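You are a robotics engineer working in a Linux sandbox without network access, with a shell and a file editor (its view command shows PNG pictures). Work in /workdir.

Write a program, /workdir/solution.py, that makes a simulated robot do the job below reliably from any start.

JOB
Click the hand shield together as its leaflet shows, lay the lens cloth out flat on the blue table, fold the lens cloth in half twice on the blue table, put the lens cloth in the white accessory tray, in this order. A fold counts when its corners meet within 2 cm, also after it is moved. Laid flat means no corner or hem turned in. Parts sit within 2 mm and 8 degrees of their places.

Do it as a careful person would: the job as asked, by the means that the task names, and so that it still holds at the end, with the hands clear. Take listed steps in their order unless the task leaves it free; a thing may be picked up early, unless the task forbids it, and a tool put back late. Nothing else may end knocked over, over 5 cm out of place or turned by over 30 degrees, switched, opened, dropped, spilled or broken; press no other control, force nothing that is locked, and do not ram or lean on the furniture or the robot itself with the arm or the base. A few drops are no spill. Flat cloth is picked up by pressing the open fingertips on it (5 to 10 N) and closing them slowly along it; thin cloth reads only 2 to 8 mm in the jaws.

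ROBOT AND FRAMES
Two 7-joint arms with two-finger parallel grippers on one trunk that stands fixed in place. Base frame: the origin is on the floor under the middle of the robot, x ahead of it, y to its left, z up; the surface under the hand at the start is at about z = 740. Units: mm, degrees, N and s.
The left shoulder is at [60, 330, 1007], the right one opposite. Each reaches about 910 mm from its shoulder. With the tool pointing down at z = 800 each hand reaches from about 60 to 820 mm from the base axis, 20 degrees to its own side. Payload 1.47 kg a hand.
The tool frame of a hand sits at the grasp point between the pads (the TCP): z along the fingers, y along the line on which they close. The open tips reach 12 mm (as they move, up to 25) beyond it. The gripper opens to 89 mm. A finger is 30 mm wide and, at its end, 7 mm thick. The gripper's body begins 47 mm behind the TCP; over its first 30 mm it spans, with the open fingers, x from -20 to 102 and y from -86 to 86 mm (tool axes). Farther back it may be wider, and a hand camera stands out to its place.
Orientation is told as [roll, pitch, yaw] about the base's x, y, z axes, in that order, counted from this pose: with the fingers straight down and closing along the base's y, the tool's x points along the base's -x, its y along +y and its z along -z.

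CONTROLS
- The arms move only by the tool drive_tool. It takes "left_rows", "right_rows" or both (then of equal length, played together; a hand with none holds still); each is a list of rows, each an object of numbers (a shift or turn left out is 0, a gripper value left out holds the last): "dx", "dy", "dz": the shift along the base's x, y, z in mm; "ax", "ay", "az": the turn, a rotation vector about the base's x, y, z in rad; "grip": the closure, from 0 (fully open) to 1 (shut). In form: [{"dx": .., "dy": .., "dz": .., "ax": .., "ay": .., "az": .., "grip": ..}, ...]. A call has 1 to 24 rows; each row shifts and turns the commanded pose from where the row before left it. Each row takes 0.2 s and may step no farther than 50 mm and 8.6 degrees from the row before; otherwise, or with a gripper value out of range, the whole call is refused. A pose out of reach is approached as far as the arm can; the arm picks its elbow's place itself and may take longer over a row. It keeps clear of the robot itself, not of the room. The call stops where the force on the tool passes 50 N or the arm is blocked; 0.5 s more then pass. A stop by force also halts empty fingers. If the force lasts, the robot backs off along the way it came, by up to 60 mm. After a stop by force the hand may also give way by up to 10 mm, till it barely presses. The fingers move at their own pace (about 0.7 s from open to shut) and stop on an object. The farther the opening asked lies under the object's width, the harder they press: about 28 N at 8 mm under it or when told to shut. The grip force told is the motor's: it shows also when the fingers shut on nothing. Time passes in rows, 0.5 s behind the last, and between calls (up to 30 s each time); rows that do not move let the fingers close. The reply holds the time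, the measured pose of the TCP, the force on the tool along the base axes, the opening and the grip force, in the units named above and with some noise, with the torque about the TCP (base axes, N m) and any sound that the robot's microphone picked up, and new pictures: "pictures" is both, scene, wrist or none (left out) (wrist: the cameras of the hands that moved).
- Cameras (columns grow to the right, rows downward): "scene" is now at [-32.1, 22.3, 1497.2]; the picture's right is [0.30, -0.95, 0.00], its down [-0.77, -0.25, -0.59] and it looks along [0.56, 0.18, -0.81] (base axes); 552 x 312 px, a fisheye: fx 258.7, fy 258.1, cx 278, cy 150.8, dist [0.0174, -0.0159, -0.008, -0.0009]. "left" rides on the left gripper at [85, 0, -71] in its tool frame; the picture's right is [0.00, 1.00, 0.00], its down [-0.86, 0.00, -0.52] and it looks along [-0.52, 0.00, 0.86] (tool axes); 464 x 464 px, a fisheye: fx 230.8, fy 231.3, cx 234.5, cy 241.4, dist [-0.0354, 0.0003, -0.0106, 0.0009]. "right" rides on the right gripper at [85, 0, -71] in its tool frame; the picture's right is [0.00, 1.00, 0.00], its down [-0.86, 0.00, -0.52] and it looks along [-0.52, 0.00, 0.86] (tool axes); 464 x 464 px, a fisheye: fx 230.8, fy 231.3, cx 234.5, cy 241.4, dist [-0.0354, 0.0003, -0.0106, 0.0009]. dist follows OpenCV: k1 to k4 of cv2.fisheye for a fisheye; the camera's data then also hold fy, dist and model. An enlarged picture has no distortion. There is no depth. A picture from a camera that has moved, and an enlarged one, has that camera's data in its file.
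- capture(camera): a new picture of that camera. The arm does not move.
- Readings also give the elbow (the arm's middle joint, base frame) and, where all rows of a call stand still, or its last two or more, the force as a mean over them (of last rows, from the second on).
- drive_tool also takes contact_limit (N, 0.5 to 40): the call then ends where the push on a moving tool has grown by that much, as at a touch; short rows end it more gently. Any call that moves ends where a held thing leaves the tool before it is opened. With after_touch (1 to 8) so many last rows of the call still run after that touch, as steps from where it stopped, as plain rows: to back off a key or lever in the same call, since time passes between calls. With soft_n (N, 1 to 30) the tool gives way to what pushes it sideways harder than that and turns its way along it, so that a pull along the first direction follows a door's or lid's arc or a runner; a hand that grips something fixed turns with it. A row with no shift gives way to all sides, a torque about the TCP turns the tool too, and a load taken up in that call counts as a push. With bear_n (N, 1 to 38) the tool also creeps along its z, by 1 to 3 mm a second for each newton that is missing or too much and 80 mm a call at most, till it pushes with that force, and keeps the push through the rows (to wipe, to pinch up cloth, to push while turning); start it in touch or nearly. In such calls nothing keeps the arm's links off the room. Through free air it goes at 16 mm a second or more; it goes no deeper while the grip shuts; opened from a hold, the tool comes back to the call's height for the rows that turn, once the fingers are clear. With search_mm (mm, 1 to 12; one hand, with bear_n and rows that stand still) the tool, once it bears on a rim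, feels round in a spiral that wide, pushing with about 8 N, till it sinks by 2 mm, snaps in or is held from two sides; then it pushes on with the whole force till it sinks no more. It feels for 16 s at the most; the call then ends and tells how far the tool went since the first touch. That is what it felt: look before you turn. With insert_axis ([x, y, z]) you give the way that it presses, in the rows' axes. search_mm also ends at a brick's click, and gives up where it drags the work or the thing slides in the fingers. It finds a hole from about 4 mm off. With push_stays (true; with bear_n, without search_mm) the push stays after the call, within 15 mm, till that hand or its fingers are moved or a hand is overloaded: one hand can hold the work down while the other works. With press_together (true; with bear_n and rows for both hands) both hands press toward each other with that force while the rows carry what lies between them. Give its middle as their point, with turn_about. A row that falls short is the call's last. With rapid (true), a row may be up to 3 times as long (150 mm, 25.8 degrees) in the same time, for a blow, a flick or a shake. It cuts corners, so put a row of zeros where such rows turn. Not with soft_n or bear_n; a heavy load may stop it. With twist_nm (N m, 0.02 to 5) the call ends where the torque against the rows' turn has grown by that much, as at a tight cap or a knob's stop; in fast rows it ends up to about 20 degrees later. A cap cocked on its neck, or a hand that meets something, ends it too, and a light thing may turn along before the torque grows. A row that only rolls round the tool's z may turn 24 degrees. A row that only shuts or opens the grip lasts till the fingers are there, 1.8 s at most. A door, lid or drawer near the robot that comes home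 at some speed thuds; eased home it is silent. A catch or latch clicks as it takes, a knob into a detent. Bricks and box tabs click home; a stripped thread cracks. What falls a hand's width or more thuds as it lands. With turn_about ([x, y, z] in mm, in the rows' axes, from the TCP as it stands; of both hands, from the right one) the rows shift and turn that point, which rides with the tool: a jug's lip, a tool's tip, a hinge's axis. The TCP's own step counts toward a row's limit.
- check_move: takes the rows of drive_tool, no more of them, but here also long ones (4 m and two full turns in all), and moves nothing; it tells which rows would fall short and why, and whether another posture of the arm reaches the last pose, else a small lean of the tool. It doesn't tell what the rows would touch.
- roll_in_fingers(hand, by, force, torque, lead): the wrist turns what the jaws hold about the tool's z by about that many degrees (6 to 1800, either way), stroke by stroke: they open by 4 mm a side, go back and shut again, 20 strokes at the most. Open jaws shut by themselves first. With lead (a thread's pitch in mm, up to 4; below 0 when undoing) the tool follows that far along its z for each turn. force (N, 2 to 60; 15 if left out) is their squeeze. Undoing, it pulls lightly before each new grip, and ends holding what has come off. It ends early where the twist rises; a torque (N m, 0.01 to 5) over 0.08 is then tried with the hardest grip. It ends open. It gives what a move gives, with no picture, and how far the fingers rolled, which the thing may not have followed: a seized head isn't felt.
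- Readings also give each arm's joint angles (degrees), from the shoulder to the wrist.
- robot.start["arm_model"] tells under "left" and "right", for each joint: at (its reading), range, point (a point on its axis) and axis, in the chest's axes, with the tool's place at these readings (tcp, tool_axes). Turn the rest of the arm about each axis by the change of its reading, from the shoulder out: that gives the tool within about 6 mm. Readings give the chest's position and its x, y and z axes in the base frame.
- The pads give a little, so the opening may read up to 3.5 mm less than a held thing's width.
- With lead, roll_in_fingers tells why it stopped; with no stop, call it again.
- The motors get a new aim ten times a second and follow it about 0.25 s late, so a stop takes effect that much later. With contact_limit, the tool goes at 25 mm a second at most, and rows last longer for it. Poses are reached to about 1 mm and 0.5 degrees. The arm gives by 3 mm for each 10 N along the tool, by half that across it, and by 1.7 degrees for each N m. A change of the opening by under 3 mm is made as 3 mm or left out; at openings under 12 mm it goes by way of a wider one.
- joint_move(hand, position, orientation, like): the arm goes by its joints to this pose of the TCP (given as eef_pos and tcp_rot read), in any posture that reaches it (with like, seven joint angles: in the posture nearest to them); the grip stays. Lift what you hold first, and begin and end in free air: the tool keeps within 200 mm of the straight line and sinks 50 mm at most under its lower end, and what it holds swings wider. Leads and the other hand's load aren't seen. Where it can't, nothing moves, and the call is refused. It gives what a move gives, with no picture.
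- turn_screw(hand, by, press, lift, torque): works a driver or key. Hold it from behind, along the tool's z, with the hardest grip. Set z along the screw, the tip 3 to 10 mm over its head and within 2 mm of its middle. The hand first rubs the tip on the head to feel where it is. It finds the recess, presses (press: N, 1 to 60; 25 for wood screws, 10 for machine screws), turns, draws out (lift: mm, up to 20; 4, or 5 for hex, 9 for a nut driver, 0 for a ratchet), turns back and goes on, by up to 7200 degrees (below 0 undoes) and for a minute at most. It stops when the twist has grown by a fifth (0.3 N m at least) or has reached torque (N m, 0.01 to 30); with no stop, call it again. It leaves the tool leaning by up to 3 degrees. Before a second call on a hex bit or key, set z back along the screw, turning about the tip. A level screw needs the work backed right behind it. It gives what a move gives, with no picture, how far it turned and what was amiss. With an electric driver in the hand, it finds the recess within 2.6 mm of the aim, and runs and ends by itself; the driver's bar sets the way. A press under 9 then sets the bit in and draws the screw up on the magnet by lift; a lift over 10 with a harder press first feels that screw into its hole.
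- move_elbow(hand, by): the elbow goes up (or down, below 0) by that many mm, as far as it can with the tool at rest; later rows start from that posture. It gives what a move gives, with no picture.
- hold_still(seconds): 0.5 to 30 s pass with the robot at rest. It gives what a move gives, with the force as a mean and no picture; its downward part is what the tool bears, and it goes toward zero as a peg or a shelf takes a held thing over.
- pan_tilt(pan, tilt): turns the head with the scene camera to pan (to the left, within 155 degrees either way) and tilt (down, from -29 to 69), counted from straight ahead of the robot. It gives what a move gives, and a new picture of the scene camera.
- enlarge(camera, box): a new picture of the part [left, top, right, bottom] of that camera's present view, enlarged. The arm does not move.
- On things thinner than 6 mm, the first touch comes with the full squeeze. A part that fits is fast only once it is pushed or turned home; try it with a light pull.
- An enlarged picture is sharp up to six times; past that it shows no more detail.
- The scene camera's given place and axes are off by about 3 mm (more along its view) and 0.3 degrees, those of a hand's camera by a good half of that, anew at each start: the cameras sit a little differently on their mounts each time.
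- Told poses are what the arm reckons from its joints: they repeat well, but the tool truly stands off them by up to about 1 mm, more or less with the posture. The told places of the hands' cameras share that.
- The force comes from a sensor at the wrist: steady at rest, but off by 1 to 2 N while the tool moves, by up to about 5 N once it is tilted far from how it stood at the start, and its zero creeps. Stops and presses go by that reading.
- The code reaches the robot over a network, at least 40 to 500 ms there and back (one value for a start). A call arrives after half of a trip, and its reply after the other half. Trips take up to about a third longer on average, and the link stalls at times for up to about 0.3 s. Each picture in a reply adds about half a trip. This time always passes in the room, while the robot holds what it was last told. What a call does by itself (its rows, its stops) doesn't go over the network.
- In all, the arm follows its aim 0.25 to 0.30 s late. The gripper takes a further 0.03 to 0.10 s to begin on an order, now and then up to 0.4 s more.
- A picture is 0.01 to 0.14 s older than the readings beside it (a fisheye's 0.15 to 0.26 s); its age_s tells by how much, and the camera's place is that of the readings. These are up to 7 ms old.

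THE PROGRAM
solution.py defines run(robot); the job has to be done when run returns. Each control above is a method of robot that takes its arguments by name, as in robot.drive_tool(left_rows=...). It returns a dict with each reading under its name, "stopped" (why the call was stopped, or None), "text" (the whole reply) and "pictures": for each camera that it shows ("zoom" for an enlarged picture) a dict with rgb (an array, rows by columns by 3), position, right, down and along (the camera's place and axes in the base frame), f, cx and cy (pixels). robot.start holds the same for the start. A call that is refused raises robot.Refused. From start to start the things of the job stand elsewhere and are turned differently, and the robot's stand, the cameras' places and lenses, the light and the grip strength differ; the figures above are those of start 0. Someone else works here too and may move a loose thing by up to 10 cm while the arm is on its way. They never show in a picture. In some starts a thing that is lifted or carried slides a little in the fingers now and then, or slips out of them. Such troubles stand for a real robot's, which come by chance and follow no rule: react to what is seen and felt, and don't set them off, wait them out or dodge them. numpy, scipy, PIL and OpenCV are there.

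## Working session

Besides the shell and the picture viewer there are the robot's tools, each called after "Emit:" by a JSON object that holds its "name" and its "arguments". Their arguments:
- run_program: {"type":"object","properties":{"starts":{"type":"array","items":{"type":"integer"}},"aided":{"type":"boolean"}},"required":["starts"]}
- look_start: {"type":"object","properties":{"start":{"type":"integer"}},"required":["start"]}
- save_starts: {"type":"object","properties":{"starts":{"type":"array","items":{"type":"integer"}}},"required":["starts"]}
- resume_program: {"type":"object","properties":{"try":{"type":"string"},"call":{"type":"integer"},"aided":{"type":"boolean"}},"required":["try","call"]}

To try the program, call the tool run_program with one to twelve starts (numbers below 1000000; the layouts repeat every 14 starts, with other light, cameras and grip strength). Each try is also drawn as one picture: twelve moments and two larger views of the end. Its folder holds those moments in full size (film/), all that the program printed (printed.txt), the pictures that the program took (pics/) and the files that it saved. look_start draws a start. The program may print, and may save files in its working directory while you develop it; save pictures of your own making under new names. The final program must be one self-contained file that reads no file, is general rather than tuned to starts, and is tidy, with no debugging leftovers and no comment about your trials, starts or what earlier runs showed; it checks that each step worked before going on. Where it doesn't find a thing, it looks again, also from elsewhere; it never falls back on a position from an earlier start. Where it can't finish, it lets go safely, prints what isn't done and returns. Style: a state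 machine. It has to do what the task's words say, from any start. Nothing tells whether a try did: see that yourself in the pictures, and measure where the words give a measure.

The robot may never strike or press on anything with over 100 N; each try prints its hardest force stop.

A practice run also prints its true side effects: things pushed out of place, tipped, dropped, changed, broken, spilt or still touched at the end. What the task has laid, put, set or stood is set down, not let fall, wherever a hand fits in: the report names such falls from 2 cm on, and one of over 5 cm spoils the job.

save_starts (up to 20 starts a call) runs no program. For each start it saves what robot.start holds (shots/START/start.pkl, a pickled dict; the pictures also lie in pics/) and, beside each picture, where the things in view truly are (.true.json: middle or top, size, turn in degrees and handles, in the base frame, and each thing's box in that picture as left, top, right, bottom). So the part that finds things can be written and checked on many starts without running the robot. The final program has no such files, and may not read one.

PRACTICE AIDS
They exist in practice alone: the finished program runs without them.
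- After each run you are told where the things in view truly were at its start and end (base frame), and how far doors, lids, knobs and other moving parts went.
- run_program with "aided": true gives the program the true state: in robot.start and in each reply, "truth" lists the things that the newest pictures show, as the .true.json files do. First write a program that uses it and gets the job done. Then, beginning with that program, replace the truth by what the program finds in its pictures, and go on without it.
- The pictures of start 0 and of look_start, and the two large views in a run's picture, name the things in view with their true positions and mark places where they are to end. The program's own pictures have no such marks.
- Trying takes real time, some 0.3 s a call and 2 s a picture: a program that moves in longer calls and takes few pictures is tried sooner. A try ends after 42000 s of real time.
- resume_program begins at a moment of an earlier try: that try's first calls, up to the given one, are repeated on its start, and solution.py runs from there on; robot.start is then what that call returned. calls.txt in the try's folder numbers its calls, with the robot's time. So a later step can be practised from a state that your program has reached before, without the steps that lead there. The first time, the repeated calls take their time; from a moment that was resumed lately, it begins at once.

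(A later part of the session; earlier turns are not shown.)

```bash
cd /workdir/dev && wc -l core.py vis.py asm.py cloth0.py tray.py cloth.py top.py dbg.py && cat mk.sh && cat core.py
```

```text
  414 core.py
  240 vis.py
  387 asm.py
  274 cloth0.py
   94 tray.py
  360 cloth.py
  210 top.py
  104 dbg.py
 2083 total
#!/bin/bash
# mk.sh [dev files...] : whole program, then the dev hooks and drivers
cd /workdir/dev; cat core.py vis.py asm.py cloth0.py tray.py cloth.py top.py "$@" > ../solution.py; python3 -m py_compile ../solution.py; date
import math
from collections import Counter
from contextlib import suppress
from enum import Enum

import cv2
import numpy as np
from scipy import interpolate, ndimage, optimize
from scipy.spatial.transform import Rotation

DOWN = np.diag([-1.0, 1.0, -1.0])
UP = np.array([0.0, 0.0, 1.0])
CAMERA_IN_TOOL = np.array([85.0, 0.0, -71.0])
STILL = [{}, {}]
TABLE = 740.0


class Trouble(Exception):
    """A step did not work."""


class Slip(Trouble):
    """What a hand held has left it."""


# ---------------------------------------------------------------- geometry

def unit(v):
    v = np.asarray(v, float)
    return v / max(np.linalg.norm(v), 1e-9)


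def length(v):
    return float(np.linalg.norm(v))


def at(xy, z):
    return np.array([xy[0], xy[1], z], float)


def heading(degrees):
    return np.array([math.cos(math.radians(degrees)), math.sin(math.radians(degrees))])


def bearing(v):
    return math.degrees(math.atan2(v[1], v[0]))


def wrap(degrees, period=360.0):
    return (degrees + period / 2) % period - period / 2


def turn(axis, degrees):
    return Rotation.from_rotvec(unit(axis) * math.radians(degrees)).as_matrix()


def rotvec(matrix):
    return Rotation.from_matrix(matrix).as_rotvec()


def tool(yaw, lean=0.0, toward=0.0):
    """Fingers down, turned by yaw, then leant so that they point toward a bearing."""
    return turn(at(heading(toward - 90), 0), lean) @ turn(UP, yaw) @ DOWN


def frame(along, closing):
    """The tool's axes from the way the fingers point and the line on which they close."""
    z = unit(along)
    y = unit(closing - z * np.dot(closing, z))
    return np.column_stack([np.cross(y, z), y, z])


def angles_of(axes):
    return [float(a) for a in Rotation.from_matrix(axes @ DOWN.T).as_euler("xyz", degrees=True)]


def grip_for(opening):
    return float(np.clip(1 - opening / 88.8, 0, 1))


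class Pose:
    """Where a thing is: its origin and its axes."""

    def __init__(self, origin, axes=np.eye(3)):
        self.origin, self.axes = np.array(origin, float), axes

    @property
    def yaw(self):
        return bearing(self.axes[:, 0])

    @property
    def tilt(self):
        return math.degrees(math.acos(np.clip(self.axes[2, 2], -1, 1)))

    def __call__(self, points):
        return self.origin + np.asarray(points, float) @ self.axes.T

    def __matmul__(self, other):
        return Pose(self(other.origin), self.axes @ other.axes)

    def inverse(self):
        return Pose(-self.origin @ self.axes, self.axes.T)

    def nudged(self, by):
        """Shifted (mm) and turned (degrees) along its own axes."""
        return self @ Pose(by[:3], Rotation.from_rotvec(by[3:], degrees=True).as_matrix())


def level(xy, z, yaw):
    return Pose(at(xy, z), turn(UP, yaw))


# ---------------------------------------------------------------- cameras

def project(pic, points):
    d = np.asarray(points, float) - pic["position"]
    x, y, z = d @ pic["right"], d @ pic["down"], d @ pic["along"]
    if pic.get("model") == "fisheye":
        r = np.maximum(np.hypot(x, y), 1e-9)
        t = np.arctan2(r, z)
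        s = t * np.polyval(np.r_[pic["dist"][::-1], 1], t * t) / r
    else:
        s = 1 / np.maximum(z, 1e-6)
    return np.stack([pic["cx"] + pic["f"] * x * s, pic["cy"] + pic.get("fy", pic["f"]) * y * s], -1)


def rays(pic, pixels):
    pixels = np.asarray(pixels, float)
    x = (pixels[..., 0] - pic["cx"]) / pic["f"]
    y = (pixels[..., 1] - pic["cy"]) / pic.get("fy", pic["f"])
    z = np.ones_like(x)
    if pic.get("model") == "fisheye":
        r = np.maximum(np.hypot(x, y), 1e-9)
        t = r.copy()
        for _ in range(8):
            t = r / np.polyval(np.r_[pic["dist"][::-1], 1], np.minimum(t, 1.5) ** 2)
        x, y, z = x * np.sin(t) / r, y * np.sin(t) / r, np.cos(t)
    d = x[..., None] * pic["right"] + y[..., None] * pic["down"] + z[..., None] * pic["along"]
    return d / np.linalg.norm(d, axis=-1, keepdims=True)


def on_plane(pic, pixels, z):
    d = rays(pic, pixels)
    return pic["position"] + d * ((z - pic["position"][2]) / d[..., 2])[..., None]


def mounted(pic, hand):
    """A hand camera's data with the tool at this pose."""
    return dict(pic, position=hand(CAMERA_IN_TOOL), right=hand.axes[:, 1],
                down=hand.axes @ [-0.856, 0, -0.517], along=hand.axes @ [-0.517, 0, 0.856])


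def box_round(pic, points):
    """The part of the picture that holds these points."""
    pixels = project(pic, points)
    height, width = pic["rgb"].shape[:2]
    low = np.clip(pixels.min(0), 0, [width - 20, height - 20])
    high = np.clip(pixels.max(0), low + 20, [width, height])
    return [int(low[0]), int(low[1]), int(high[0]), int(high[1])]


def square(centre, half, z):
    return np.array([[centre[0] + a * half, centre[1] + b * half, z] for a in (-1, 0, 1) for b in (-1, 0, 1)])


class Plan:
    """A picture redrawn on a level plane as seen from above: rows run along x, columns along y."""

    def __init__(self, pic, centre, half, z, step=1.0):
        self.pic, self.z, self.step = pic, z, step
        half = np.broadcast_to(half, 2)
        self.origin = np.asarray(centre[:2], float) - half
        i, j = np.mgrid[:int(2 * half[0] / step) + 1, :int(2 * half[1] / step) + 1]
        self.x, self.y = self.origin[0] + i * step, self.origin[1] + j * step
        pixels = project(pic, np.dstack([self.x, self.y, np.full(i.shape, z)])).astype(np.float32)
        height, width = pic["rgb"].shape[:2]
        self.seen = (pixels >= 0).all(2) & (pixels[..., 0] <= width - 1) & (pixels[..., 1] <= height - 1)
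        self.rgb = cv2.remap(np.ascontiguousarray(pic["rgb"]), pixels[..., 0], pixels[..., 1], cv2.INTER_LINEAR)

    def place(self, cells):
        """Base x, y of (column, row) cells."""
        return self.origin + np.asarray(cells, float)[..., ::-1] * self.step

    def cell(self, xy):
        return ((np.asarray(xy, float)[..., :2] - self.origin) / self.step)[..., ::-1]


# ---------------------------------------------------------------- arms

class Kinematics:
    """The arm's own model: where the tool is for given joints, and the reverse."""

    def __init__(self, model, chest, chest_axes):
        axes = np.array(chest_axes, float).T
        self.zero = np.radians(model["at"])
        self.limits = np.radians(model["range"])
        self.points = np.array(model["point"]) @ axes.T + chest
        self.axes = np.array([unit(axes @ a) for a in model["axis"]])
        self.tcp = axes @ model["tcp"] + chest
        self.tool = axes @ np.array(model["tool_axes"]).T
        self.shoulder = self.points[0]

    def forward(self, joints):
        spin, shift = np.eye(3), np.zeros(3)
        points, axes = [], []
        turns = Rotation.from_rotvec(self.axes * (joints - self.zero)[:, None]).as_matrix()
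        for point, axis, step in zip(self.points, self.axes, turns):
            points.append(spin @ point + shift)
            axes.append(spin @ axis)
            shift = shift + spin @ (point - step @ point)
            spin = spin @ step
        return spin @ self.tcp + shift, spin @ self.tool, np.array(points), np.array(axes)

    def solve(self, position, axes, seed):
        """Joints near the seed that reach the pose, or None."""
        joints = np.array(seed, float)
        for _ in range(60):
            p, r, points, joint_axes = self.forward(joints)
            error = np.r_[(position - p) / 300, rotvec(axes @ r.T)]
            if length(error) < 1e-3:
                return joints
            jacobian = np.vstack([np.cross(joint_axes, p - points).T / 300, joint_axes.T])
            step = jacobian.T @ np.linalg.solve(jacobian @ jacobian.T + 2e-3 * np.eye(6), error)
            joints = joints + step * min(1, 0.4 / max(np.abs(step).max(), 1e-9))
        return None

    def margin(self, joints):
        """Degrees left to the nearest joint limit or to the stretched elbow."""
        room = np.minimum(joints - self.limits[:, 0], self.limits[:, 1] - joints)
        return float(min(np.degrees(room).min(), np.degrees(joints[3]) - 22))

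    def posture(self, position, axes):
        """Elbow-up joints for the pose, or None."""
        reach = position - self.shoulder
        first = math.radians(bearing(reach)) * self.axes[0][2]
        best = None
        for last in (-2.0, 0.0, 2.0):
            joints = self.solve(position, axes, [first, 0.3, 0, 1.7, 0, 1.2, last])
            if joints is not None:
                joints[6] = wrap(joints[6], 2 * math.pi)
                cost = abs(joints[2]) + abs(joints[4])
                if self.margin(joints) > 0 and (best is None or cost < best[0]):
                    best = cost, joints
        return None if best is None else best[1]

    def ease(self, hand):
        """The margin of the joints with the tool at this pose."""
        joints = self.posture(hand.origin, hand.axes)
        return -1.0 if joints is None else self.margin(joints)


class Arm:
    """One arm with its camera. It keeps track of the commanded pose, from which drive_tool's rows count."""

    def __init__(self, rig, name):
        start = rig.robot.start
        self.rig, self.name, self.side = rig, name, 1 if name == "left" else -1
        self.model = Kinematics(start["arm_model"][name], np.array(start["chest position"]), start["chest axes"])
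        self.lens, self.eye = None, CAMERA_IN_TOOL
        self.sync()

    def reading(self, key):
        return self.rig.last[f"{self.name}_{key}"]

    @property
    def position(self):
        return np.array(self.reading("eef_pos"), float)

    @property
    def axes(self):
        return Rotation.from_euler("xyz", self.reading("tcp_rot"), degrees=True).as_matrix() @ DOWN

    @property
    def pose(self):
        return Pose(self.position, self.axes)

    @property
    def joints(self):
        return np.radians(self.reading("joint angles"))

    @property
    def opening(self):
        return float(self.reading("grip_width"))

    @property
    def force(self):
        return np.array(self.reading("wrist_force"), float)

    @property
    def torque(self):
        return 1000 * np.array(self.reading("torque"), float)

    def holds(self, width):
        return abs(self.opening - width) < 4.5 and self.reading("grasp_force") > 6

    @property
    def loaded(self):
        return self.opening > 15 and self.reading("grasp_force") > 6

    def sync(self):
        self.aim, self.aim_axes = self.position, self.axes

    def rows(self, position=None, axes=None, opening=None, speed=240.0, count=None):
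        """Rows for a straight move from the commanded pose, which is moved on to its end."""
        position = self.aim if position is None else np.asarray(position, float)
        axes = self.aim_axes if axes is None else axes
        shift, spin = position - self.aim, rotvec(axes @ self.aim_axes.T)
        count = count or max(1, math.ceil(length(shift) / (0.2 * speed)), math.ceil(length(spin) / 0.145))
        row = dict(zip(("dx", "dy", "dz", "ax", "ay", "az"), map(float, np.r_[shift, spin] / count)))
        if opening is not None:
            row["grip"] = grip_for(opening)
        self.aim, self.aim_axes = position.copy(), axes
        return [dict(row) for _ in range(count)]

    def drive(self, rows, **options):
        return self.rig.drive({self: rows}, **options)

    def move(self, position=None, axes=None, opening=None, speed=240.0, **options):
        return self.drive(self.rows(position, axes, opening, speed), **options)

    def home_in(self, goal):
        """Correct the command until the readings show the goal, along the tool's x."""
        for _ in range(3):
            way = goal.axes[:, 0]
            miss = (goal.origin - self.position) @ way
            if abs(miss) < 0.6:
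                return
            self.drive(self.rows(self.aim + 0.7 * miss * way) + STILL)

    def feel(self, position, limit=4.0):
        """Move slowly; tells whether the tool touched something on the way."""
        return bool(self.move(position, speed=25, contact_limit=limit)["stopped"])

    def travel(self, position, axes, opening=None):
        """Go through free air to a pose, by the joints where a straight move would wind up the wrist."""
        position = np.asarray(position, float)
        goal = self.model.posture(position, axes)
        if goal is None:
            raise Trouble(f"the {self.name} hand does not reach {np.round(position)}")
        if np.abs(goal - self.joints)[[2, 4]].max() > 1.2 or not self.passable(position, axes):
            self.move(at(self.aim, max(self.aim[2], 910)))
            self.aim, self.aim_axes = at(position, max(position[2], 910)), axes
            self.rig.call([self], "joint_move", hand=self.name, position=self.aim.tolist(),
                          orientation=angles_of(axes), like=np.degrees(goal).tolist())
            self.sync()
        self.drive(self.rows(position, axes, opening) + STILL)

    def passable(self, position, axes):
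        """Whether the joints keep off their limits on the straight way to a pose."""
        joints, spin = self.joints, rotvec(axes @ self.aim_axes.T)
        count = max(1, math.ceil(length(position - self.aim) / 120), math.ceil(length(spin) / 0.5))
        for s in np.arange(1, count + 1) / count:
            joints = self.model.solve(self.aim + s * (position - self.aim),
                                      Rotation.from_rotvec(s * spin).as_matrix() @ self.aim_axes, joints)
            if joints is None or self.model.margin(joints) < 3:
                return False
        return True

    def park(self):
        self.travel([330, 480 * self.side, 1020], tool(180))

    def look(self, points=None):
        """A picture of the hand's camera, enlarged round the points if there are any."""
        if points is None:
            pic = self.rig.capture(self.name)
        else:
            pic = self.rig.enlarge(self.name, box_round(mounted(self.lens, self.pose), points))
        return dict(pic, position=self.pose(self.eye))


class Rig:
    """The robot with its two arms and its latest readings."""

    def __init__(self, robot):
        self.robot, self.last, self.snapped = robot, robot.start, False
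        self.arms = self.left, self.right = Arm(self, "left"), Arm(self, "right")

    def note(self, reply):
        self.last = {**self.last, **reply}
        self.snapped |= "snap" in reply["text"]
        return reply

    def call(self, arms, control, **arguments):
        """Use a control that moves these arms."""
        try:
            return self.note(getattr(self.robot, control)(**arguments))
        except self.robot.Refused as refusal:
            for arm in arms:
                arm.sync()
            raise Trouble(str(refusal)) from refusal

    def drive(self, plan, **options):
        """Play rows for one or both arms. Any stop but an expected touch is a Trouble."""
        count = max(len(rows) for rows in plan.values())
        plan = {arm: rows + [{}] * (count - len(rows)) for arm, rows in plan.items()}
        for first in range(0, count, 24):
            part = {f"{arm.name}_rows": rows[first:first + 24] for arm, rows in plan.items()}
            reply = self.call(plan, "drive_tool", **part, **options)
            if reply["stopped"]:
                break
        for arm in plan:
            if reply["stopped"] or "bear_n" in options or length(arm.aim - arm.position) > 12 + length(arm.force):
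                arm.sync()
        if reply["stopped"] and not ("contact_limit" in options and "changed by" in reply["stopped"]):
            raise (Slip if "left the tool" in reply["stopped"] else Trouble)(reply["stopped"])
        return reply

    def capture(self, camera):
        return self.robot.capture(camera=camera)["pictures"][camera]

    def enlarge(self, camera, box):
        return self.robot.enlarge(camera=camera, box=box)["pictures"]["zoom"]
```

```bash
cd /workdir/dev && cat cloth0.py
```

```text
# ---------------------------------------------------------------- seeing the cloth

SIDE = 300.0


def yellow(rgb):
    r, g, b = shades(rgb)
    return (g - b > 0.16 * g + 4) & (g > 0.7 * r) & (r > 0.95 * g) & ((g - b > 0.36 * g) | (r > 245))


def across(way):
    """A quarter turn to the right."""
    return np.array([way[1], -way[0]])


class Shape:
    """The cloth's outline in a plan."""

    def __init__(self, plan, allowed=True, glare=6.0):
        self.plan = plan
        r, g, b = shades(plan.rgb)
        washed_out = (r - b > -8) & (np.minimum(r, g) > max(205, 0.94 * np.percentile(g, 98))) & (glare > 10)
        sure = biggest(ndimage.binary_opening((yellow(plan.rgb) | washed_out) & plan.seen & allowed, iterations=2))
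        pale = (((r - b > 4) & (g > 0.7 * r)) | (np.minimum(r, g) > 248)) & plan.seen & allowed
        self.mask = ndimage.binary_fill_holes(ndimage.binary_dilation(sure, iterations=int(glare / plan.step), mask=pale | sure))
        self.area = self.mask.sum() * plan.step ** 2
        if self.area < 200:
            raise Trouble("the cloth is not in view")
        contours = cv2.findContours(self.mask.astype(np.uint8), cv2.RETR_EXTERNAL, cv2.CHAIN_APPROX_NONE)[0]
        self.outline = plan.place(max(contours, key=len)[:, 0])
        self.middle = self.centre_of(self.mask)

    def centre_of(self, mask):
        return np.array([self.plan.x[mask].mean(), self.plan.y[mask].mean()])

    def within(self, point, radius):
        return self.mask & (np.hypot(self.plan.x - point[0], self.plan.y - point[1]) < radius)

    def extreme(self, way, near=(0, 0), radius=np.inf):
        """The point of the outline that lies farthest along a way."""
        distance = np.linalg.norm(self.outline - near, axis=1)
        points = self.outline[distance <= max(radius, distance.min() + 10)]
        return points[np.argmax(points @ way)]

    def inward(self, tip):
        return unit(self.centre_of(self.within(tip, 45)) - tip)

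    def gap(self, point):
        """How far a point lies outside the cloth."""
        return max(0.0, -cv2.pointPolygonTest(self.outline.astype(np.float32), tuple(map(float, point)), True))

    def rectangle(self):
        """The corners of the rectangle on which the sides lie: near right, near left, far left, far right."""
        slant = wrap(cv2.minAreaRect(self.outline.astype(np.float32))[2], 90)
        for _ in range(3):
            axes = np.array([heading(slant), heading(slant + 90)])
            local = (self.outline - self.middle) @ axes.T
            ends, turns, weights = np.zeros((2, 2)), [], []
            for k, j in np.ndindex(2, 2):
                along, out = local[:, 1 - k], local[:, k]
                side = (np.abs(along) < 0.7 * np.abs(along).max()) & ((2 * j - 1) * out > 0.5 * ((2 * j - 1) * out).max())
                if side.sum() < 10:
                    raise Trouble("the cloth has no four sides")
                ends[k, j] = np.median(out[side])
                turns.append(np.polyfit(along[side], out[side], 1)[0] * (2 * k - 1))
                weights.append(float(side.sum()) ** 2)
            slant += math.degrees(np.average(turns, weights=weights))
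        return np.array([self.middle + [ends[0, i], ends[1, j]] @ axes for i, j in ((0, 0), (0, 1), (1, 1), (1, 0))])

    def misfit(self, corners):
        """How far the cloth stays short of a rectangle's corners and sides, and how far it sticks out of it."""
        sides = [self.gap(a + s * (b - a)) for a, b in zip(corners, np.roll(corners, 1, 0)) for s in np.linspace(0.15, 0.85, 12)]
        out = -min(cv2.pointPolygonTest(corners.astype(np.float32), tuple(map(float, p)), True) for p in self.outline[::3])
        return max(self.gap(corner) for corner in corners), max(sides), out

    def middles(self, corners):
        """The points of the right and the left side that lie halfway between the near and the far hem."""
        axes = np.array([unit(corners[3] - corners[0]), unit(corners[1] - corners[0])])
        ahead, aside = axes @ (self.outline - corners[0]).T
        depth, width, _ = measures(corners)
        points = []
        for inside in (aside, width - aside):
            lane = np.abs(inside - 30) < 15
            half = (np.median(ahead[lane & (ahead < depth / 2)]) + np.median(ahead[lane & (ahead > depth / 2)])) / 2
            points.append(corners[0] + [half, np.median(aside[(np.abs(ahead - half) < 25) & (inside < 40)])] @ axes)
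        return points

    def foothold(self, target, opening, yaw, lean, allowed):
        """The place nearest to the target at which the low edges of both fingertips stand on the cloth."""
        plan = self.plan
        reach = int((opening / 2 + 16) / plan.step)
        grid = np.moveaxis(np.mgrid[-reach:reach + 1, -reach:reach + 1], 0, 2) * plan.step
        ahead, aside = grid @ heading(yaw - 180) * np.sign(lean), grid @ heading(yaw + 90)
        cost = np.where(self.mask & allowed, np.hypot(plan.x - target[0], plan.y - target[1]), np.inf)
        for finger in (aside - opening / 2, -aside - opening / 2):
            sole = ((ahead >= -2) & (ahead <= 6) & (finger >= -2) & (finger <= 7)).astype(np.float32)
            cover = cv2.filter2D(self.mask.astype(np.float32), -1, sole / sole.sum(), borderType=cv2.BORDER_CONSTANT)
            cost += 90 * np.maximum(0.92 - cover, 0)
        cell = np.unravel_index(cost.argmin(), cost.shape)
        if np.isinf(cost[cell]):
            raise Trouble("the fingertips find no room on the cloth")
        return np.array([plan.x[cell], plan.y[cell]])


def measures(corners):
    """A rectangle's depth, width and slant."""
    return length(corners[3] - corners[0]), length(corners[1] - corners[0]), bearing(corners[3] - corners[0])


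def hems(pic, point, outward):
    """Where the outer hem of two layers passes a point, and how far inside it the upper hem shows as a bright line."""
    outs, asides = np.arange(-40, 20, 0.2), np.arange(-16, 17.0)
    spots = at(point, TABLE + 1.5) + outs[:, None, None] * at(outward, 0) + asides[:, None] * at(across(outward), 0)
    r, _, b = (shade.reshape(spots.shape[:2]) for shade in colours(pic, spots.reshape(-1, 3)))
    fall = -ndimage.gaussian_filter1d(r - b, 2, axis=0, order=1)
    if np.median(fall.max(0)) < 3:
        raise Trouble("the hem is not where it was")
    slope, outer = np.polyfit(asides, ndimage.median_filter(outs[fall.argmax(0)], 7), 1)
    ridges = ndimage.gaussian_filter1d(b, 1, axis=0) - ndimage.gaussian_filter1d(b, 4, axis=0)
    insets, slopes = np.arange(2, 20, 0.2), slope + np.arange(-0.2, 0.2, 0.01)
    rows = (outer - insets[:, None, None] + slopes[:, None] * asides - outs[0]) / 0.2
    scores = np.percentile(ndimage.map_coordinates(ridges, np.broadcast_arrays(rows, asides - asides[0]), order=1), 25, axis=2).max(1)
    clear = scores.max() > 0.6 * np.percentile(np.abs(ridges[outs < outer - 3]), 85)
    return point + outer * outward, float(insets[scores.argmax()]) if clear else 0.0


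# ---------------------------------------------------------------- handling cloth

TIP = 25.0
WRIST_REACH = 622.0


def stance(tip, yaw, lean=0.0, toward=0.0):
    """How a hand stands: the middle of its fingertips, its yaw, and its lean as a vector."""
    return np.r_[tip, yaw, lean * heading(toward)]


def shifted(place, dx=0.0, dy=0.0, dz=0.0):
    return place + [dx, dy, dz, 0, 0, 0]


def axes_at(place):
    return tool(place[3], length(place[4:]), bearing(place[4:]))


def azimuth(arm, point):
    return bearing(np.asarray(point[:2]) - arm.model.shoulder[:2])


def wrist_distance(arm, tip, along):
    flange = tip - 272 * along - arm.model.shoulder
    return length(flange - 76 * unit(flange - along * (flange @ along)))


def pose_at(arm, place):
    """The tool's position and axes for a stance, leant outward as far as the reach asks for."""
    best = None
    for extra in range(70):
        axes = axes_at(place + np.r_[0, 0, 0, 0, extra * heading(azimuth(arm, place))])
        distance = wrist_distance(arm, place[:3], axes[:, 2])
        if best is None or distance < best[0] - 0.3:
            best = distance, axes
        if distance <= WRIST_REACH:
            break
    return place[:3] - TIP * best[1][:, 2], best[1]


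def tip_of(arm):
    return arm.aim + TIP * arm.aim_axes[:, 2]


def stance_from(tip, axes, yaw):
    """The stance with these axes, its yaw told within half a turn of this one."""
    lean, toward = math.degrees(math.acos(min(1, -axes[2, 2]))), bearing(axes[:, 2])
    upright = turn(at(heading(toward - 90), 0), -lean) @ axes[:, 0]
    return stance(tip, yaw + wrap(bearing(upright) + 180 - yaw), lean, toward)


def stance_of(arm, yaw=230.0):
    return stance_from(tip_of(arm), arm.aim_axes, yaw)


def footing(arm, contact, yaw, lean):
    """The stance in which the low edge of the fingertips stands on the contact. A positive lean raises the camera."""
    def leant(by):
        return stance(at(contact, TABLE) + 14 * np.sign(by) * tool(yaw, by, yaw - 180)[:, 0], yaw, by, yaw - 180)

    while 0 < lean < 48 and wrist_distance(arm, leant(lean)[:3], axes_at(leant(lean))[:, 2]) > WRIST_REACH - 1:
        lean += 1
    return leant(lean)


def follow(paths, speed=220.0, opening=None, **options):
    """Take each hand through its stances, the hands in step."""
    plan = {arm: [] for arm in paths}
    last = {arm: stance_of(arm, path[0][3]) for arm, path in paths.items()}
    for goals in zip(*paths.values()):
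        legs = {arm: goal - last[arm] for arm, goal in zip(paths, goals)}
        count = max(math.ceil(max(length(leg[:3]) / (0.2 * speed), length(leg[3:]) / 7.8, 1)) for leg in legs.values())
        for share in np.arange(1, count + 1) / count:
            poses = {arm: pose_at(arm, last[arm] + share * leg) for arm, leg in legs.items()}
            parts = max(math.ceil(max(length(position - arm.aim) / 49.5, length(rotvec(axes @ arm.aim_axes.T)) / 0.148, 1))
                        for arm, (position, axes) in poses.items())
            for arm, pose in poses.items():
                plan[arm] += arm.rows(*pose, opening, count=parts)
        last = dict(zip(paths, goals))
    return next(iter(paths)).rig.drive(plan, **options)


def poised(place, opening, height=4.0):
    """The stance that holds the opened fingertips so high over their place; they shorten as they open."""
    short = TIP - np.interp(opening, [0, 28, 51, 63, 75, 88], [24.7, 25.2, 22.9, 20.6, 17.6, 12.6])
    return shifted(place, *(short * axes_at(place)[:, 2] + height * UP))


def press(arms, force, rows=3 * [{}]):
    """Bear down on the table while the rows play."""
    arms[0].rig.drive({arm: rows for arm in arms}, bear_n=force, insert_axis=[0, 0, -1])


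def reaches(arm, point):
    """Whether the hand can stand on a point of the table."""
    place = footing(arm, point, 180 + azimuth(arm, point), 47)
    return wrist_distance(arm, place[:3], axes_at(place)[:, 2]) <= WRIST_REACH + 3


def has_cloth(arm):
    return 0.25 < arm.opening < 20 and arm.reading("grasp_force") > 1


def settle(places, opening):
    """Bring the opened fingertips down to just over their places."""
    follow({arm: [poised(place, opening, 28), poised(place, opening)] for arm, place in places.items()}, opening=opening)


def pinch(places, opening):
    """Press the open fingertips on the cloth, close them along it and lift a little: the hands that have got too little."""
    arms = list(places)
    settle(places, opening)
    press(arms, 8)
    with suppress(Slip):
        arms[0].rig.drive({arm: [{"grip": 1.0}, {}] for arm in arms})
        arms[0].rig.drive({arm: arm.rows(arm.aim + 12 * UP, count=2) for arm in arms})
    for arm in arms:
        arm.sync()
    return [arm for arm in arms if arm.opening < 1.2]


def rub(arm, place, opening, shift, spin=0.0):
    """Press lightly on the cloth with open fingers, and move what they stand on."""
    follow({arm: [shifted(place, dz=60)]}, opening=opening)
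    settle({arm: place}, opening)
    press([arm], 3)
    press([arm], 3, arm.rows(arm.aim + at(shift, 0), turn(UP, spin) @ arm.aim_axes, speed=90 if length(shift) > 20 else 25) + STILL[:1])
    arm.move(arm.aim + 35 * UP)


def let_go(arms, opening=26.0):
    """Open a little, draw the fingers off along themselves and rise."""
    arms[0].rig.drive({arm: arm.rows(opening=opening) + [{}] + arm.rows(arm.aim - 30 * arm.aim_axes[:, 2], speed=80)
                       + arm.rows(arm.aim + 40 * UP) for arm in arms})


def look_over(arm, point, height):
    """Hold the hand's camera high over a point."""
    for lean in (6, 12, 20, 28, 36):
        axes = tool(180, lean, 0)
        position = at(point, TABLE + height) - axes @ CAMERA_IN_TOOL + [0.7 * height * math.tan(math.radians(8 - lean)), 0, 0]
        if wrist_distance(arm, position + TIP * axes[:, 2], axes[:, 2]) <= WRIST_REACH:
            break
    arm.travel(position, axes)
    return arm.look()
```

```bash
cd /workdir/dev && cat cloth.py
```

```text
# ---------------------------------------------------------------- the lens cloth

class Cloth:
    """Spreading the lens cloth, folding it and drawing it into the tray."""

    def __init__(self, rig, zone, tray):
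        self.rig, self.zone, self.tray, self.left, self.right = rig, zone, tray, rig.left, rig.right
        self.outward = azimuth(self.right, zone(60, 60))
        self.shape = self.corners = None

    # ---- looking

    def clear_right(self):
        """Take the right hand out of the picture and out of the left arm's way."""
        now, zone = stance_of(self.right), self.zone
        if now[1] > zone(0, -200)[1] or now[2] < TABLE + 200:
            follow({self.right: [shifted(now, dy=-25, dz=max(0, TABLE + 115 - now[2])), stance(zone(10, -150, 150), now[3], 15, 90)]})
            self.right.travel(*pose_at(self.right, stance(zone(10, -230, 250), 225)))

    def survey(self):
        """Find the cloth's outline from high up, and the rectangle that it fills, if there is one."""
        for u, v in ((170, 195), (130, 420), (120, 60)):
            plan = Plan(look_over(self.left, self.zone(u, v), 350), self.zone(u, v), 235, TABLE + 2)
            with suppress(Trouble):
                self.shape = Shape(plan, (plan.y > self.zone(0, -25)[1]) & (plan.x > self.zone(-25, 0)[0]))
                if self.shape.area > 5000:
                    break
        else:
            raise Trouble("the cloth is not in sight")
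        self.corners = None
        with suppress(Trouble):
            corners = self.shape.rectangle()
            if abs(self.shape.area / np.prod(measures(corners)[:2]) - 1) < 0.13:
                self.corners = corners

    def see(self, arm, point, half):
        """The cloth round a point, as this hand's camera shows it from nearby."""
        arm.drive(STILL[:1])
        close = half < 80
        plan = Plan(arm.look(square(point, half, TABLE) if close else None), point, half + 10, TABLE + 2, 0.5 if close else 1.0)
        free = (plan.y > self.zone(0, 3)[1]) & (plan.x > self.zone(-12, 0)[0]) & (self.tray.distance(np.dstack([plan.x, plan.y])) > 0)
        return Shape(plan, free if close else plan.y > self.zone(0, 3)[1], 20 if close else 6)

    def fills(self, depths, widths, slack):
        """Whether the cloth fills a rectangle with sides in these ranges."""
        if self.corners is None:
            return False
        depth, width, _ = measures(self.corners)
        return depths[0] <= depth <= depths[1] and widths[0] <= width <= widths[1] and np.less(self.shape.misfit(self.corners), slack).all()

    @property
    def overhangs(self):
        return self.shape.outline[:, 0].min() < self.zone(-3, 0)[0]

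    @property
    def spread_out(self):
        return self.shape.area > 0.5 * SIDE ** 2 and self.fills((170, 320), (215, 320), 50)

    @property
    def flat(self):
        return self.fills((288, 308), (284, 308), (12, 9, 8.5)) and not self.overhangs

    @property
    def halved(self):
        return self.fills((283, 315), (135, 168), 18)

    @property
    def quartered(self):
        return self.fills((135, 172), (135, 172), 22)

    @property
    def side_turned_in(self):
        return not self.fills((225, 320), (280, 308), (30, 20, 20))

    @property
    def placed(self):
        """Whether the spread cloth lies where both hands can work on it."""
        corners = self.corners
        grasp = (corners[0] + corners[3]) / 2 + [0, 14] if self.flat else corners[0] + 16
        return (not self.overhangs and reaches(self.right, grasp) and abs(measures(corners)[2]) < 18
                and (corners > self.zone(0, 12)).all() and (corners < self.zone(350, 385)).all())

    @property
    def stowed(self):
        pic = self.tray.find()
        self.shape = Shape(Plan(pic, self.tray.pose.origin, 200, TABLE + 8), glare=2)
        self.corners = self.shape.rectangle()
        return self.quartered and self.tray.distance(self.shape.outline).max() < 0

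    # ---- holding

    @property
    def span(self):
        return length(tip_of(self.left) - tip_of(self.right))

    def check_hold(self, arms):
        if not all(map(has_cloth, arms)):
            raise Slip("the cloth has slipped from the fingers")

    def both(self, pairs, speed=220.0):
        """Take the right and the left hand through pairs of stances."""
        follow({self.right: [pair[0] for pair in pairs], self.left: [pair[1] for pair in pairs]}, speed)

    def lifted(self, by):
        return [shifted(stance_of(arm), dz=by) for arm in (self.right, self.left)]

    def foothold(self, arm, shape, target, opening, yaw, lean):
        """The stance for a pinch near a target, with the fingers clear of the front edge, the board and the tray."""
        places = np.dstack([shape.plan.x, shape.plan.y])
        room = (places > self.zone(4, 12) + (opening / 2 + 8) * np.abs(heading(yaw + 90))).all(2)
        room &= np.abs(self.tray.distance(places)) > opening / 2 + 18
        return footing(arm, shape.foothold(target, opening, yaw, lean, room), yaw, lean)

    def take_corners(self, goals):
        """Pinch corners after a closer look. Goals tell for each hand the corner, the way into the cloth, its yaw and its lean."""
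        for opening in (41, 48, 56):
            follow({arm: [shifted(footing(arm, tip + 25 * inward, yaw, lean), dz=95)] for arm, (tip, inward, yaw, lean) in goals.items()},
                   opening=opening)
            places = {}
            for arm, (tip, inward, yaw, lean) in goals.items():
                shape = self.see(arm, tip + 15 * inward, 60)
                tip = shape.extreme(-inward, tip, 40)
                places[arm], goals[arm] = self.foothold(arm, shape, tip, opening, yaw, lean), (tip, shape.inward(tip), yaw, lean)
            goals = {arm: goals[arm] for arm in pinch(places, opening)}
            if not goals:
                return
        raise Trouble("the fingers have not caught the corner")

    def corner(self, way):
        """The outline's corner toward a bearing, and the way into the cloth from there."""
        tip = self.shape.extreme(heading(way))
        return tip, self.shape.inward(tip)

    def set_down(self):
        """Bring what the hands hold over the table, let go of it and take the right hand away."""
        held = {arm: stance_of(arm) for arm in self.rig.arms if has_cloth(arm)}
        if held:
            ahead = max(0, self.zone(270, 0)[0] - max(place[0] for place in held.values()))
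            follow({arm: [shifted(place, dz=max(0, TABLE + 50 - place[2])), shifted(place, ahead, dz=TABLE + 48 - place[2])]
                    for arm, place in held.items()}, 170)
        low = [arm for arm in self.rig.arms if tip_of(arm)[2] < TABLE + 80]
        if low:
            let_go(low, 45)
        self.clear_right()

    # ---- spreading

    def pair(self, u, v, height, span, lean, yaws=(0, 180)):
        """The stances of the two hands with a hem between them along the front edge."""
        lean = min(lean, np.interp(self.zone.origin[0], [325, 365], [45, 27]))  # close to the trunk, it keeps the arms apart
        return (stance(self.zone(u, v, height), 180 + self.outward + yaws[0], lean, self.outward),
                stance(self.zone(u, v + span, height), yaws[1]))

    def stretch(self):
        """Move the left hand away from the right until the hem between them is taut."""
        left = self.left
        self.check_hold(self.rig.arms)
        taut = left.move(left.aim + [0, max(262 - self.span, 1), 0], speed=60, contact_limit=3.0)["stopped"]
        return self.span - (6 if taut else 0)

    def comb(self, taut=True, yaws=(0, 180), far=290):
        """Hang the cloth beyond the front edge and draw it over that edge, which opens what is turned in."""
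        span = np.clip(self.span - 8, 175, 255)
        self.both([self.pair(20, 55, 290, span, 42, yaws), self.pair(-48, 55, 285, span, 45, yaws)])
        span = self.stretch() if taut else span
        self.both([self.pair(*step, span, lean, yaws) for *step, lean in ((-48, 50, 100, 42), (0, 45, 58, 30), (far, 40, 48, 25))], 170)
        self.check_hold(self.rig.arms)
        return span

    def loose_end(self, other):
        """The stance for a pinch at the cloth's outermost end, or at the one across from it."""
        shape, zone = self.shape, self.zone
        out = shape.outline - shape.middle
        reach = np.linalg.norm(out, axis=1) - np.maximum(shape.outline[:, 0] - zone(275, 0)[0], 0)
        if other:
            reach[out @ out[reach.argmax()] > 0] = 0
        tip = shape.outline[reach.argmax()]
        if shape.area > 0.57 * SIDE ** 2:  # held at a corner, it would hang with two corners together
            tip = shape.extreme(across(unit(shape.middle - tip)), tip, 85)
        places = [self.foothold(self.left, shape, tip, 42, yaw, lean) for yaw in range(120, 300, 30) for lean in (8, -8)]
        return min(places, key=lambda place: length(place[:2] - tip) + max(0, place[0] + 105 * heading(place[3] - 180)[0] - zone(370, 0)[0]))

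    def trail(self, other):
        """Lift the cloth by a loose end and draw it over the front edge, so that a corner comes last."""
        left, zone, place = self.left, self.zone, self.loose_end(other)
        follow({left: [shifted(place, dz=110)]}, opening=42)
        if pinch({left: place}, 42):
            raise Trouble("the fingers have not caught the cloth")
        follow({left: [shifted(place, dz=220)] + [stance(zone(*step), 180) for step in (
            (0, 70, 400), (-60, 30, 380), (-60, 25, 140), (0, 25, 60), (195, 90, 60))]})
        self.check_hold([left])

    def take_tail(self):
        """Draw the trailing cloth on until its last corner lies on the table, and take that with the right hand."""
        left, right, zone = self.left, self.right, self.zone
        follow({right: [stance(zone(*step), 180 + self.outward, 35, self.outward) for step in ((-10, -100, 150), (0, 15, 115))]}, opening=45)
        for _ in range(7):
            shape = self.see(right, zone(80, 95), 120)
            tip = shape.outline[np.argmax(np.linalg.norm(shape.outline - tip_of(left)[:2], axis=1))]
            short = shape.outline[:, 0].min() < zone(14, 0)[0]
            if not short and tip[1] > zone(0, 30)[1]:
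                break
            step = at(28 * heading(25 if short else 70), 36 if short else 0)
            follow({left: [shifted(stance_of(left), *step)]}, 120)
        self.check_hold([left])
        distance, height = length(tip - tip_of(left)[:2]), tip_of(left)[2] - TABLE
        if distance < 145 or distance + 0.75 * height < 235 or not reaches(right, tip + 18 * shape.inward(tip)):
            raise Trouble("no corner trails within reach")
        self.take_corners({right: (tip, shape.inward(tip), 180 + self.outward, 25)})
        if right.opening > 2.65:
            raise Trouble("more than one corner trails")

    def take_next_corner(self):
        """Comb the cloth out, and change the left hand over to the corner that then trails."""
        self.both([self.lifted(50)])
        self.comb(taut=False)
        let_go([self.left], 45)
        self.survey()
        tip, inward = self.corner(-165)
        distance = length(tip - tip_of(self.right)[:2])
        if distance < 135:
            raise Trouble("the cloth is still doubled")
        if distance < 195:
            follow({self.right: [shifted(stance_of(self.right), dy=-10, dz=85)]})
        self.take_corners({self.left: (tip, inward, 180 + np.clip(bearing(inward), -60 if distance > 195 else 0, 45), 12)})
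        follow({self.left: [shifted(stance_of(self.left), dy=max(0, 200 - distance), dz=30)]})

    def spread(self):
        """Comb the cloth out from two neighbouring corners and leave it on the table."""
        self.both([self.lifted(50)])
        self.comb()
        self.set_down()

    def lay_back(self, dab):
        """Lift the cloth by its near corners, lay it toward the robot and let them hang over the front edge.

        With dab, the far hem is first laid down the other way round, which opens it where it is turned under.
        """
        slant, yaws = measures(self.corners)[2], (0, 135)
        self.take_corners({self.right: (*self.corner(slant - 135), 180 + self.outward, 20), self.left: (*self.corner(slant + 135), 135, 12)})
        span = self.span - 4
        self.both([self.lifted(40)])
        self.both([self.pair(150, 48, 220, span, 25, yaws), self.pair(235, 48, 315, span, 25, yaws)])
        span = self.stretch()
        if dab:
            self.both([self.pair(*step, span, 25, yaws) for step in ((90, 48, 310), (140, 48, 270), (250, 48, 140))], 150)
            self.rig.drive({self.left: STILL * 4})
        self.both([self.pair(275, 48, 315, span, 25, yaws)])
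        self.both([self.pair(*step, span, lean, yaws) for *step, lean in ((220, 48, 280, 25), (0, 52, 58, 33), (-48, 52, 14, 38))], 150)
        self.rig.drive({arm: arm.rows(opening=45) + STILL[:1] + arm.rows(arm.aim + [-8, 0, 90]) for arm in self.rig.arms})
        self.clear_right()

    def turn_round(self):
        """Lift the cloth by its right side and comb it out from there, which turns it by a quarter."""
        slant = measures(self.corners)[2]
        self.take_corners({self.right: (*self.corner(slant - 135), 170 + self.outward, 20), self.left: (*self.corner(slant - 45), 135, 12)})
        span = self.span - 12
        right = stance(self.zone(30, 50, 250), 190 + self.outward, 40, self.outward)
        self.both([self.lifted(120), (right, stance(right[:3] + at(span * heading(45), 0), 180))])
        self.comb(yaws=(15, 225), far=285)
        self.set_down()

    def slide(self):
        """Slide the spread cloth to the middle of the zone, drawing it on the line that also turns it straight."""
        depth, width, slant = measures(self.corners)
        axes, centre = np.array([heading(slant), heading(slant + 90)]), self.corners.mean(0)
        hidden = max(0, SIDE - 6 - depth) if self.overhangs else 0
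        shift = self.zone(22 + depth / 2 + hidden, 36 + width / 2) - centre
        moment = -math.radians(slant) * (0.38 * SIDE) ** 2
        if length(shift) < abs(moment) / 190:
            shift = abs(moment) / 190 * unit(shift + [10, 0])
        line = centre + np.clip(moment / length(shift), -95, 95) * across(unit(shift)) + np.arange(200.0)[:, None] * unit(shift)
        beyond = np.maximum(np.abs((line - centre) @ axes.T) - [depth / 2 - 28, width / 2 - 50], 0).sum(1)
        contact = line[np.flatnonzero(beyond <= beyond.min())[-1]]
        contact = np.maximum(contact, self.zone(22, 60))
        rub(self.left, stance(at(contact, TABLE), 180 + slant), 70, shift + math.radians(slant) * across(contact - centre), -slant)

    # ---- folding

    def crease(self, grip, u, v, height, way=90.0, pitch=90.0, roll=0.0):
        """The stances of the two hands that hold a crease from this point of the zone along a bearing."""
        span, pitches = grip
        return [stance_from(at(self.zone(u, v) + far * heading(way), TABLE + height + 14 * math.sin(math.radians(abs(lean)))),
                            turn(at(heading(way), 0), roll) @ tool(way + 180, lean, way), way + 180)
                for far, lean in ((0, min(pitch, pitches[0])), (span, pitches[1]))]

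    def hang(self, way, v):
        """Lift the crease and draw the two halves over the front edge. Tells the hands' distance and their leans."""
        held = self.lifted(0)
        grip = length(held[1][:2] - held[0][:2]) - 2, [place[4:] @ heading(way) for place in held]
        self.both([self.lifted(135), self.crease(grip, 60, v, 160), self.crease(grip, -48, v, 155)], 140)
        self.check_hold(self.rig.arms)
        self.both([self.crease(grip, -48, v, 85), self.crease(grip, 15, v, 68)], 110)
        return grip

    def fold_once(self):
        """Lift the cloth by both ends of its middle line, lay the halves on each other and swing them round to the board."""
        right, left = self.right, self.left
        a, b = self.shape.middles(self.corners)
        line, way = unit(b - a), bearing(b - a)
        places = {right: footing(right, a + 14 * line, way + 180, 30), left: footing(left, b - 8 * line, way + 180, -12)}
        follow({arm: [shifted(place, dz=110)] for arm, place in places.items()})
        if pinch(places, 40):
            raise Trouble("the fingers have not caught the cloth")
        grip = self.hang(way, 95)
        self.both([self.crease(grip, *step) for step in (
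            (55, 95, 45, 84), (70, 95, 28, 70), (72, 95, 20, 55, 40), (68, 90, 16, 42, 36, 10),
            (60, 83, 14, 30, 30, 18), (50, 68, 12, 17, 20, 22), (42, 48, 10, 7, 12, 22))], 130)
        let_go(self.rig.arms)
        self.clear_right()

    def bare_lower_hem(self, hem, line):
        """The fingers catch only what they stand on: nudge the upper layer until a few mm of the lower one show."""
        left, yaw = self.left, bearing(line) + 180
        for nudges in range(4):
            follow({left: [shifted(footing(left, hem, yaw, 3), dz=30)]}, opening=50)
            left.drive(STILL[:1])
            hem, bare = hems(left.look(square(hem, 30, TABLE)), hem, line)
            if 4 <= bare <= 11 or nudges == 3:
                return hem
            rub(left, footing(left, hem - (max(bare, 3) + 7) * line, yaw, -12), 50, (bare - 7) * line)

    def fold_again(self):
        """The same with the strip, which is laid straight ahead."""
        right, left = self.right, self.left
        a, b = self.shape.middles(self.corners)
        line, way = unit(b - a), bearing(b - a)
        place = footing(right, a + max(28, self.zone(0, 60)[1] - a[1]) * line, way + 180, 47)
        follow({right: [shifted(place, dz=110)], left: [shifted(footing(left, b, way + 180, 3), dz=130)]}, opening=50)
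        hem = self.bare_lower_hem(b, line)
        if pinch({right: place, left: footing(left, hem - 4 * line, way + 180, -12)}, 48):
            raise Trouble("the fingers have not caught the cloth")
        grip = self.hang(way, 55)
        self.both([self.crease(grip, 130, 55, 26), self.crease(grip, 178, 55, 11)], 110)
        let_go(self.rig.arms)
        self.clear_right()

    def stow(self):
        """Draw the folded cloth by its closed corner, which ties all layers, round to the tray and in along its diagonal."""
        left, zone, tray = self.left, self.zone, self.tray.pose
        way = bearing(self.corners[3] - self.corners[1])
        place = footing(left, self.corners[3] - 27 * heading(way), way + 180, -6)
        left.travel(*pose_at(left, shifted(place, dz=90)))
        if pinch({left: place}, 46):
            raise Trouble("the fingers have not caught the cloth")
        entry = heading(tray.yaw + 135)
        start, end = place[:2], tray.origin[:2] + 58 * entry
        knots = np.array([start, start + 95 * heading(way + 50), zone(305, 150), zone(305, 290), end - 250 * entry, end])
        points = interpolate.BSpline([0, 0, 0, 0, 0.35, 0.6, 1, 1, 1, 1], knots, 3)(np.linspace(0, 1, 33))
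        path = []
        for before, point in zip(points, points[1:]):
            way += math.degrees(length(point - before) / 121 * math.sin(math.radians(bearing(point - before) - way)))
            height = np.interp(length(point - end), [0, 110, 190, 260, 330], [18, 36, 50, 50, 24])
            path.append(stance(at(point, TABLE + height), way + 180, 6, way + 180))
        follow({left: path}, 160)
        self.check_hold([left])
        press([left], 3, [{}, {}, {"grip": grip_for(50)}, {}])
        left.move(left.aim + 80 * UP)
```

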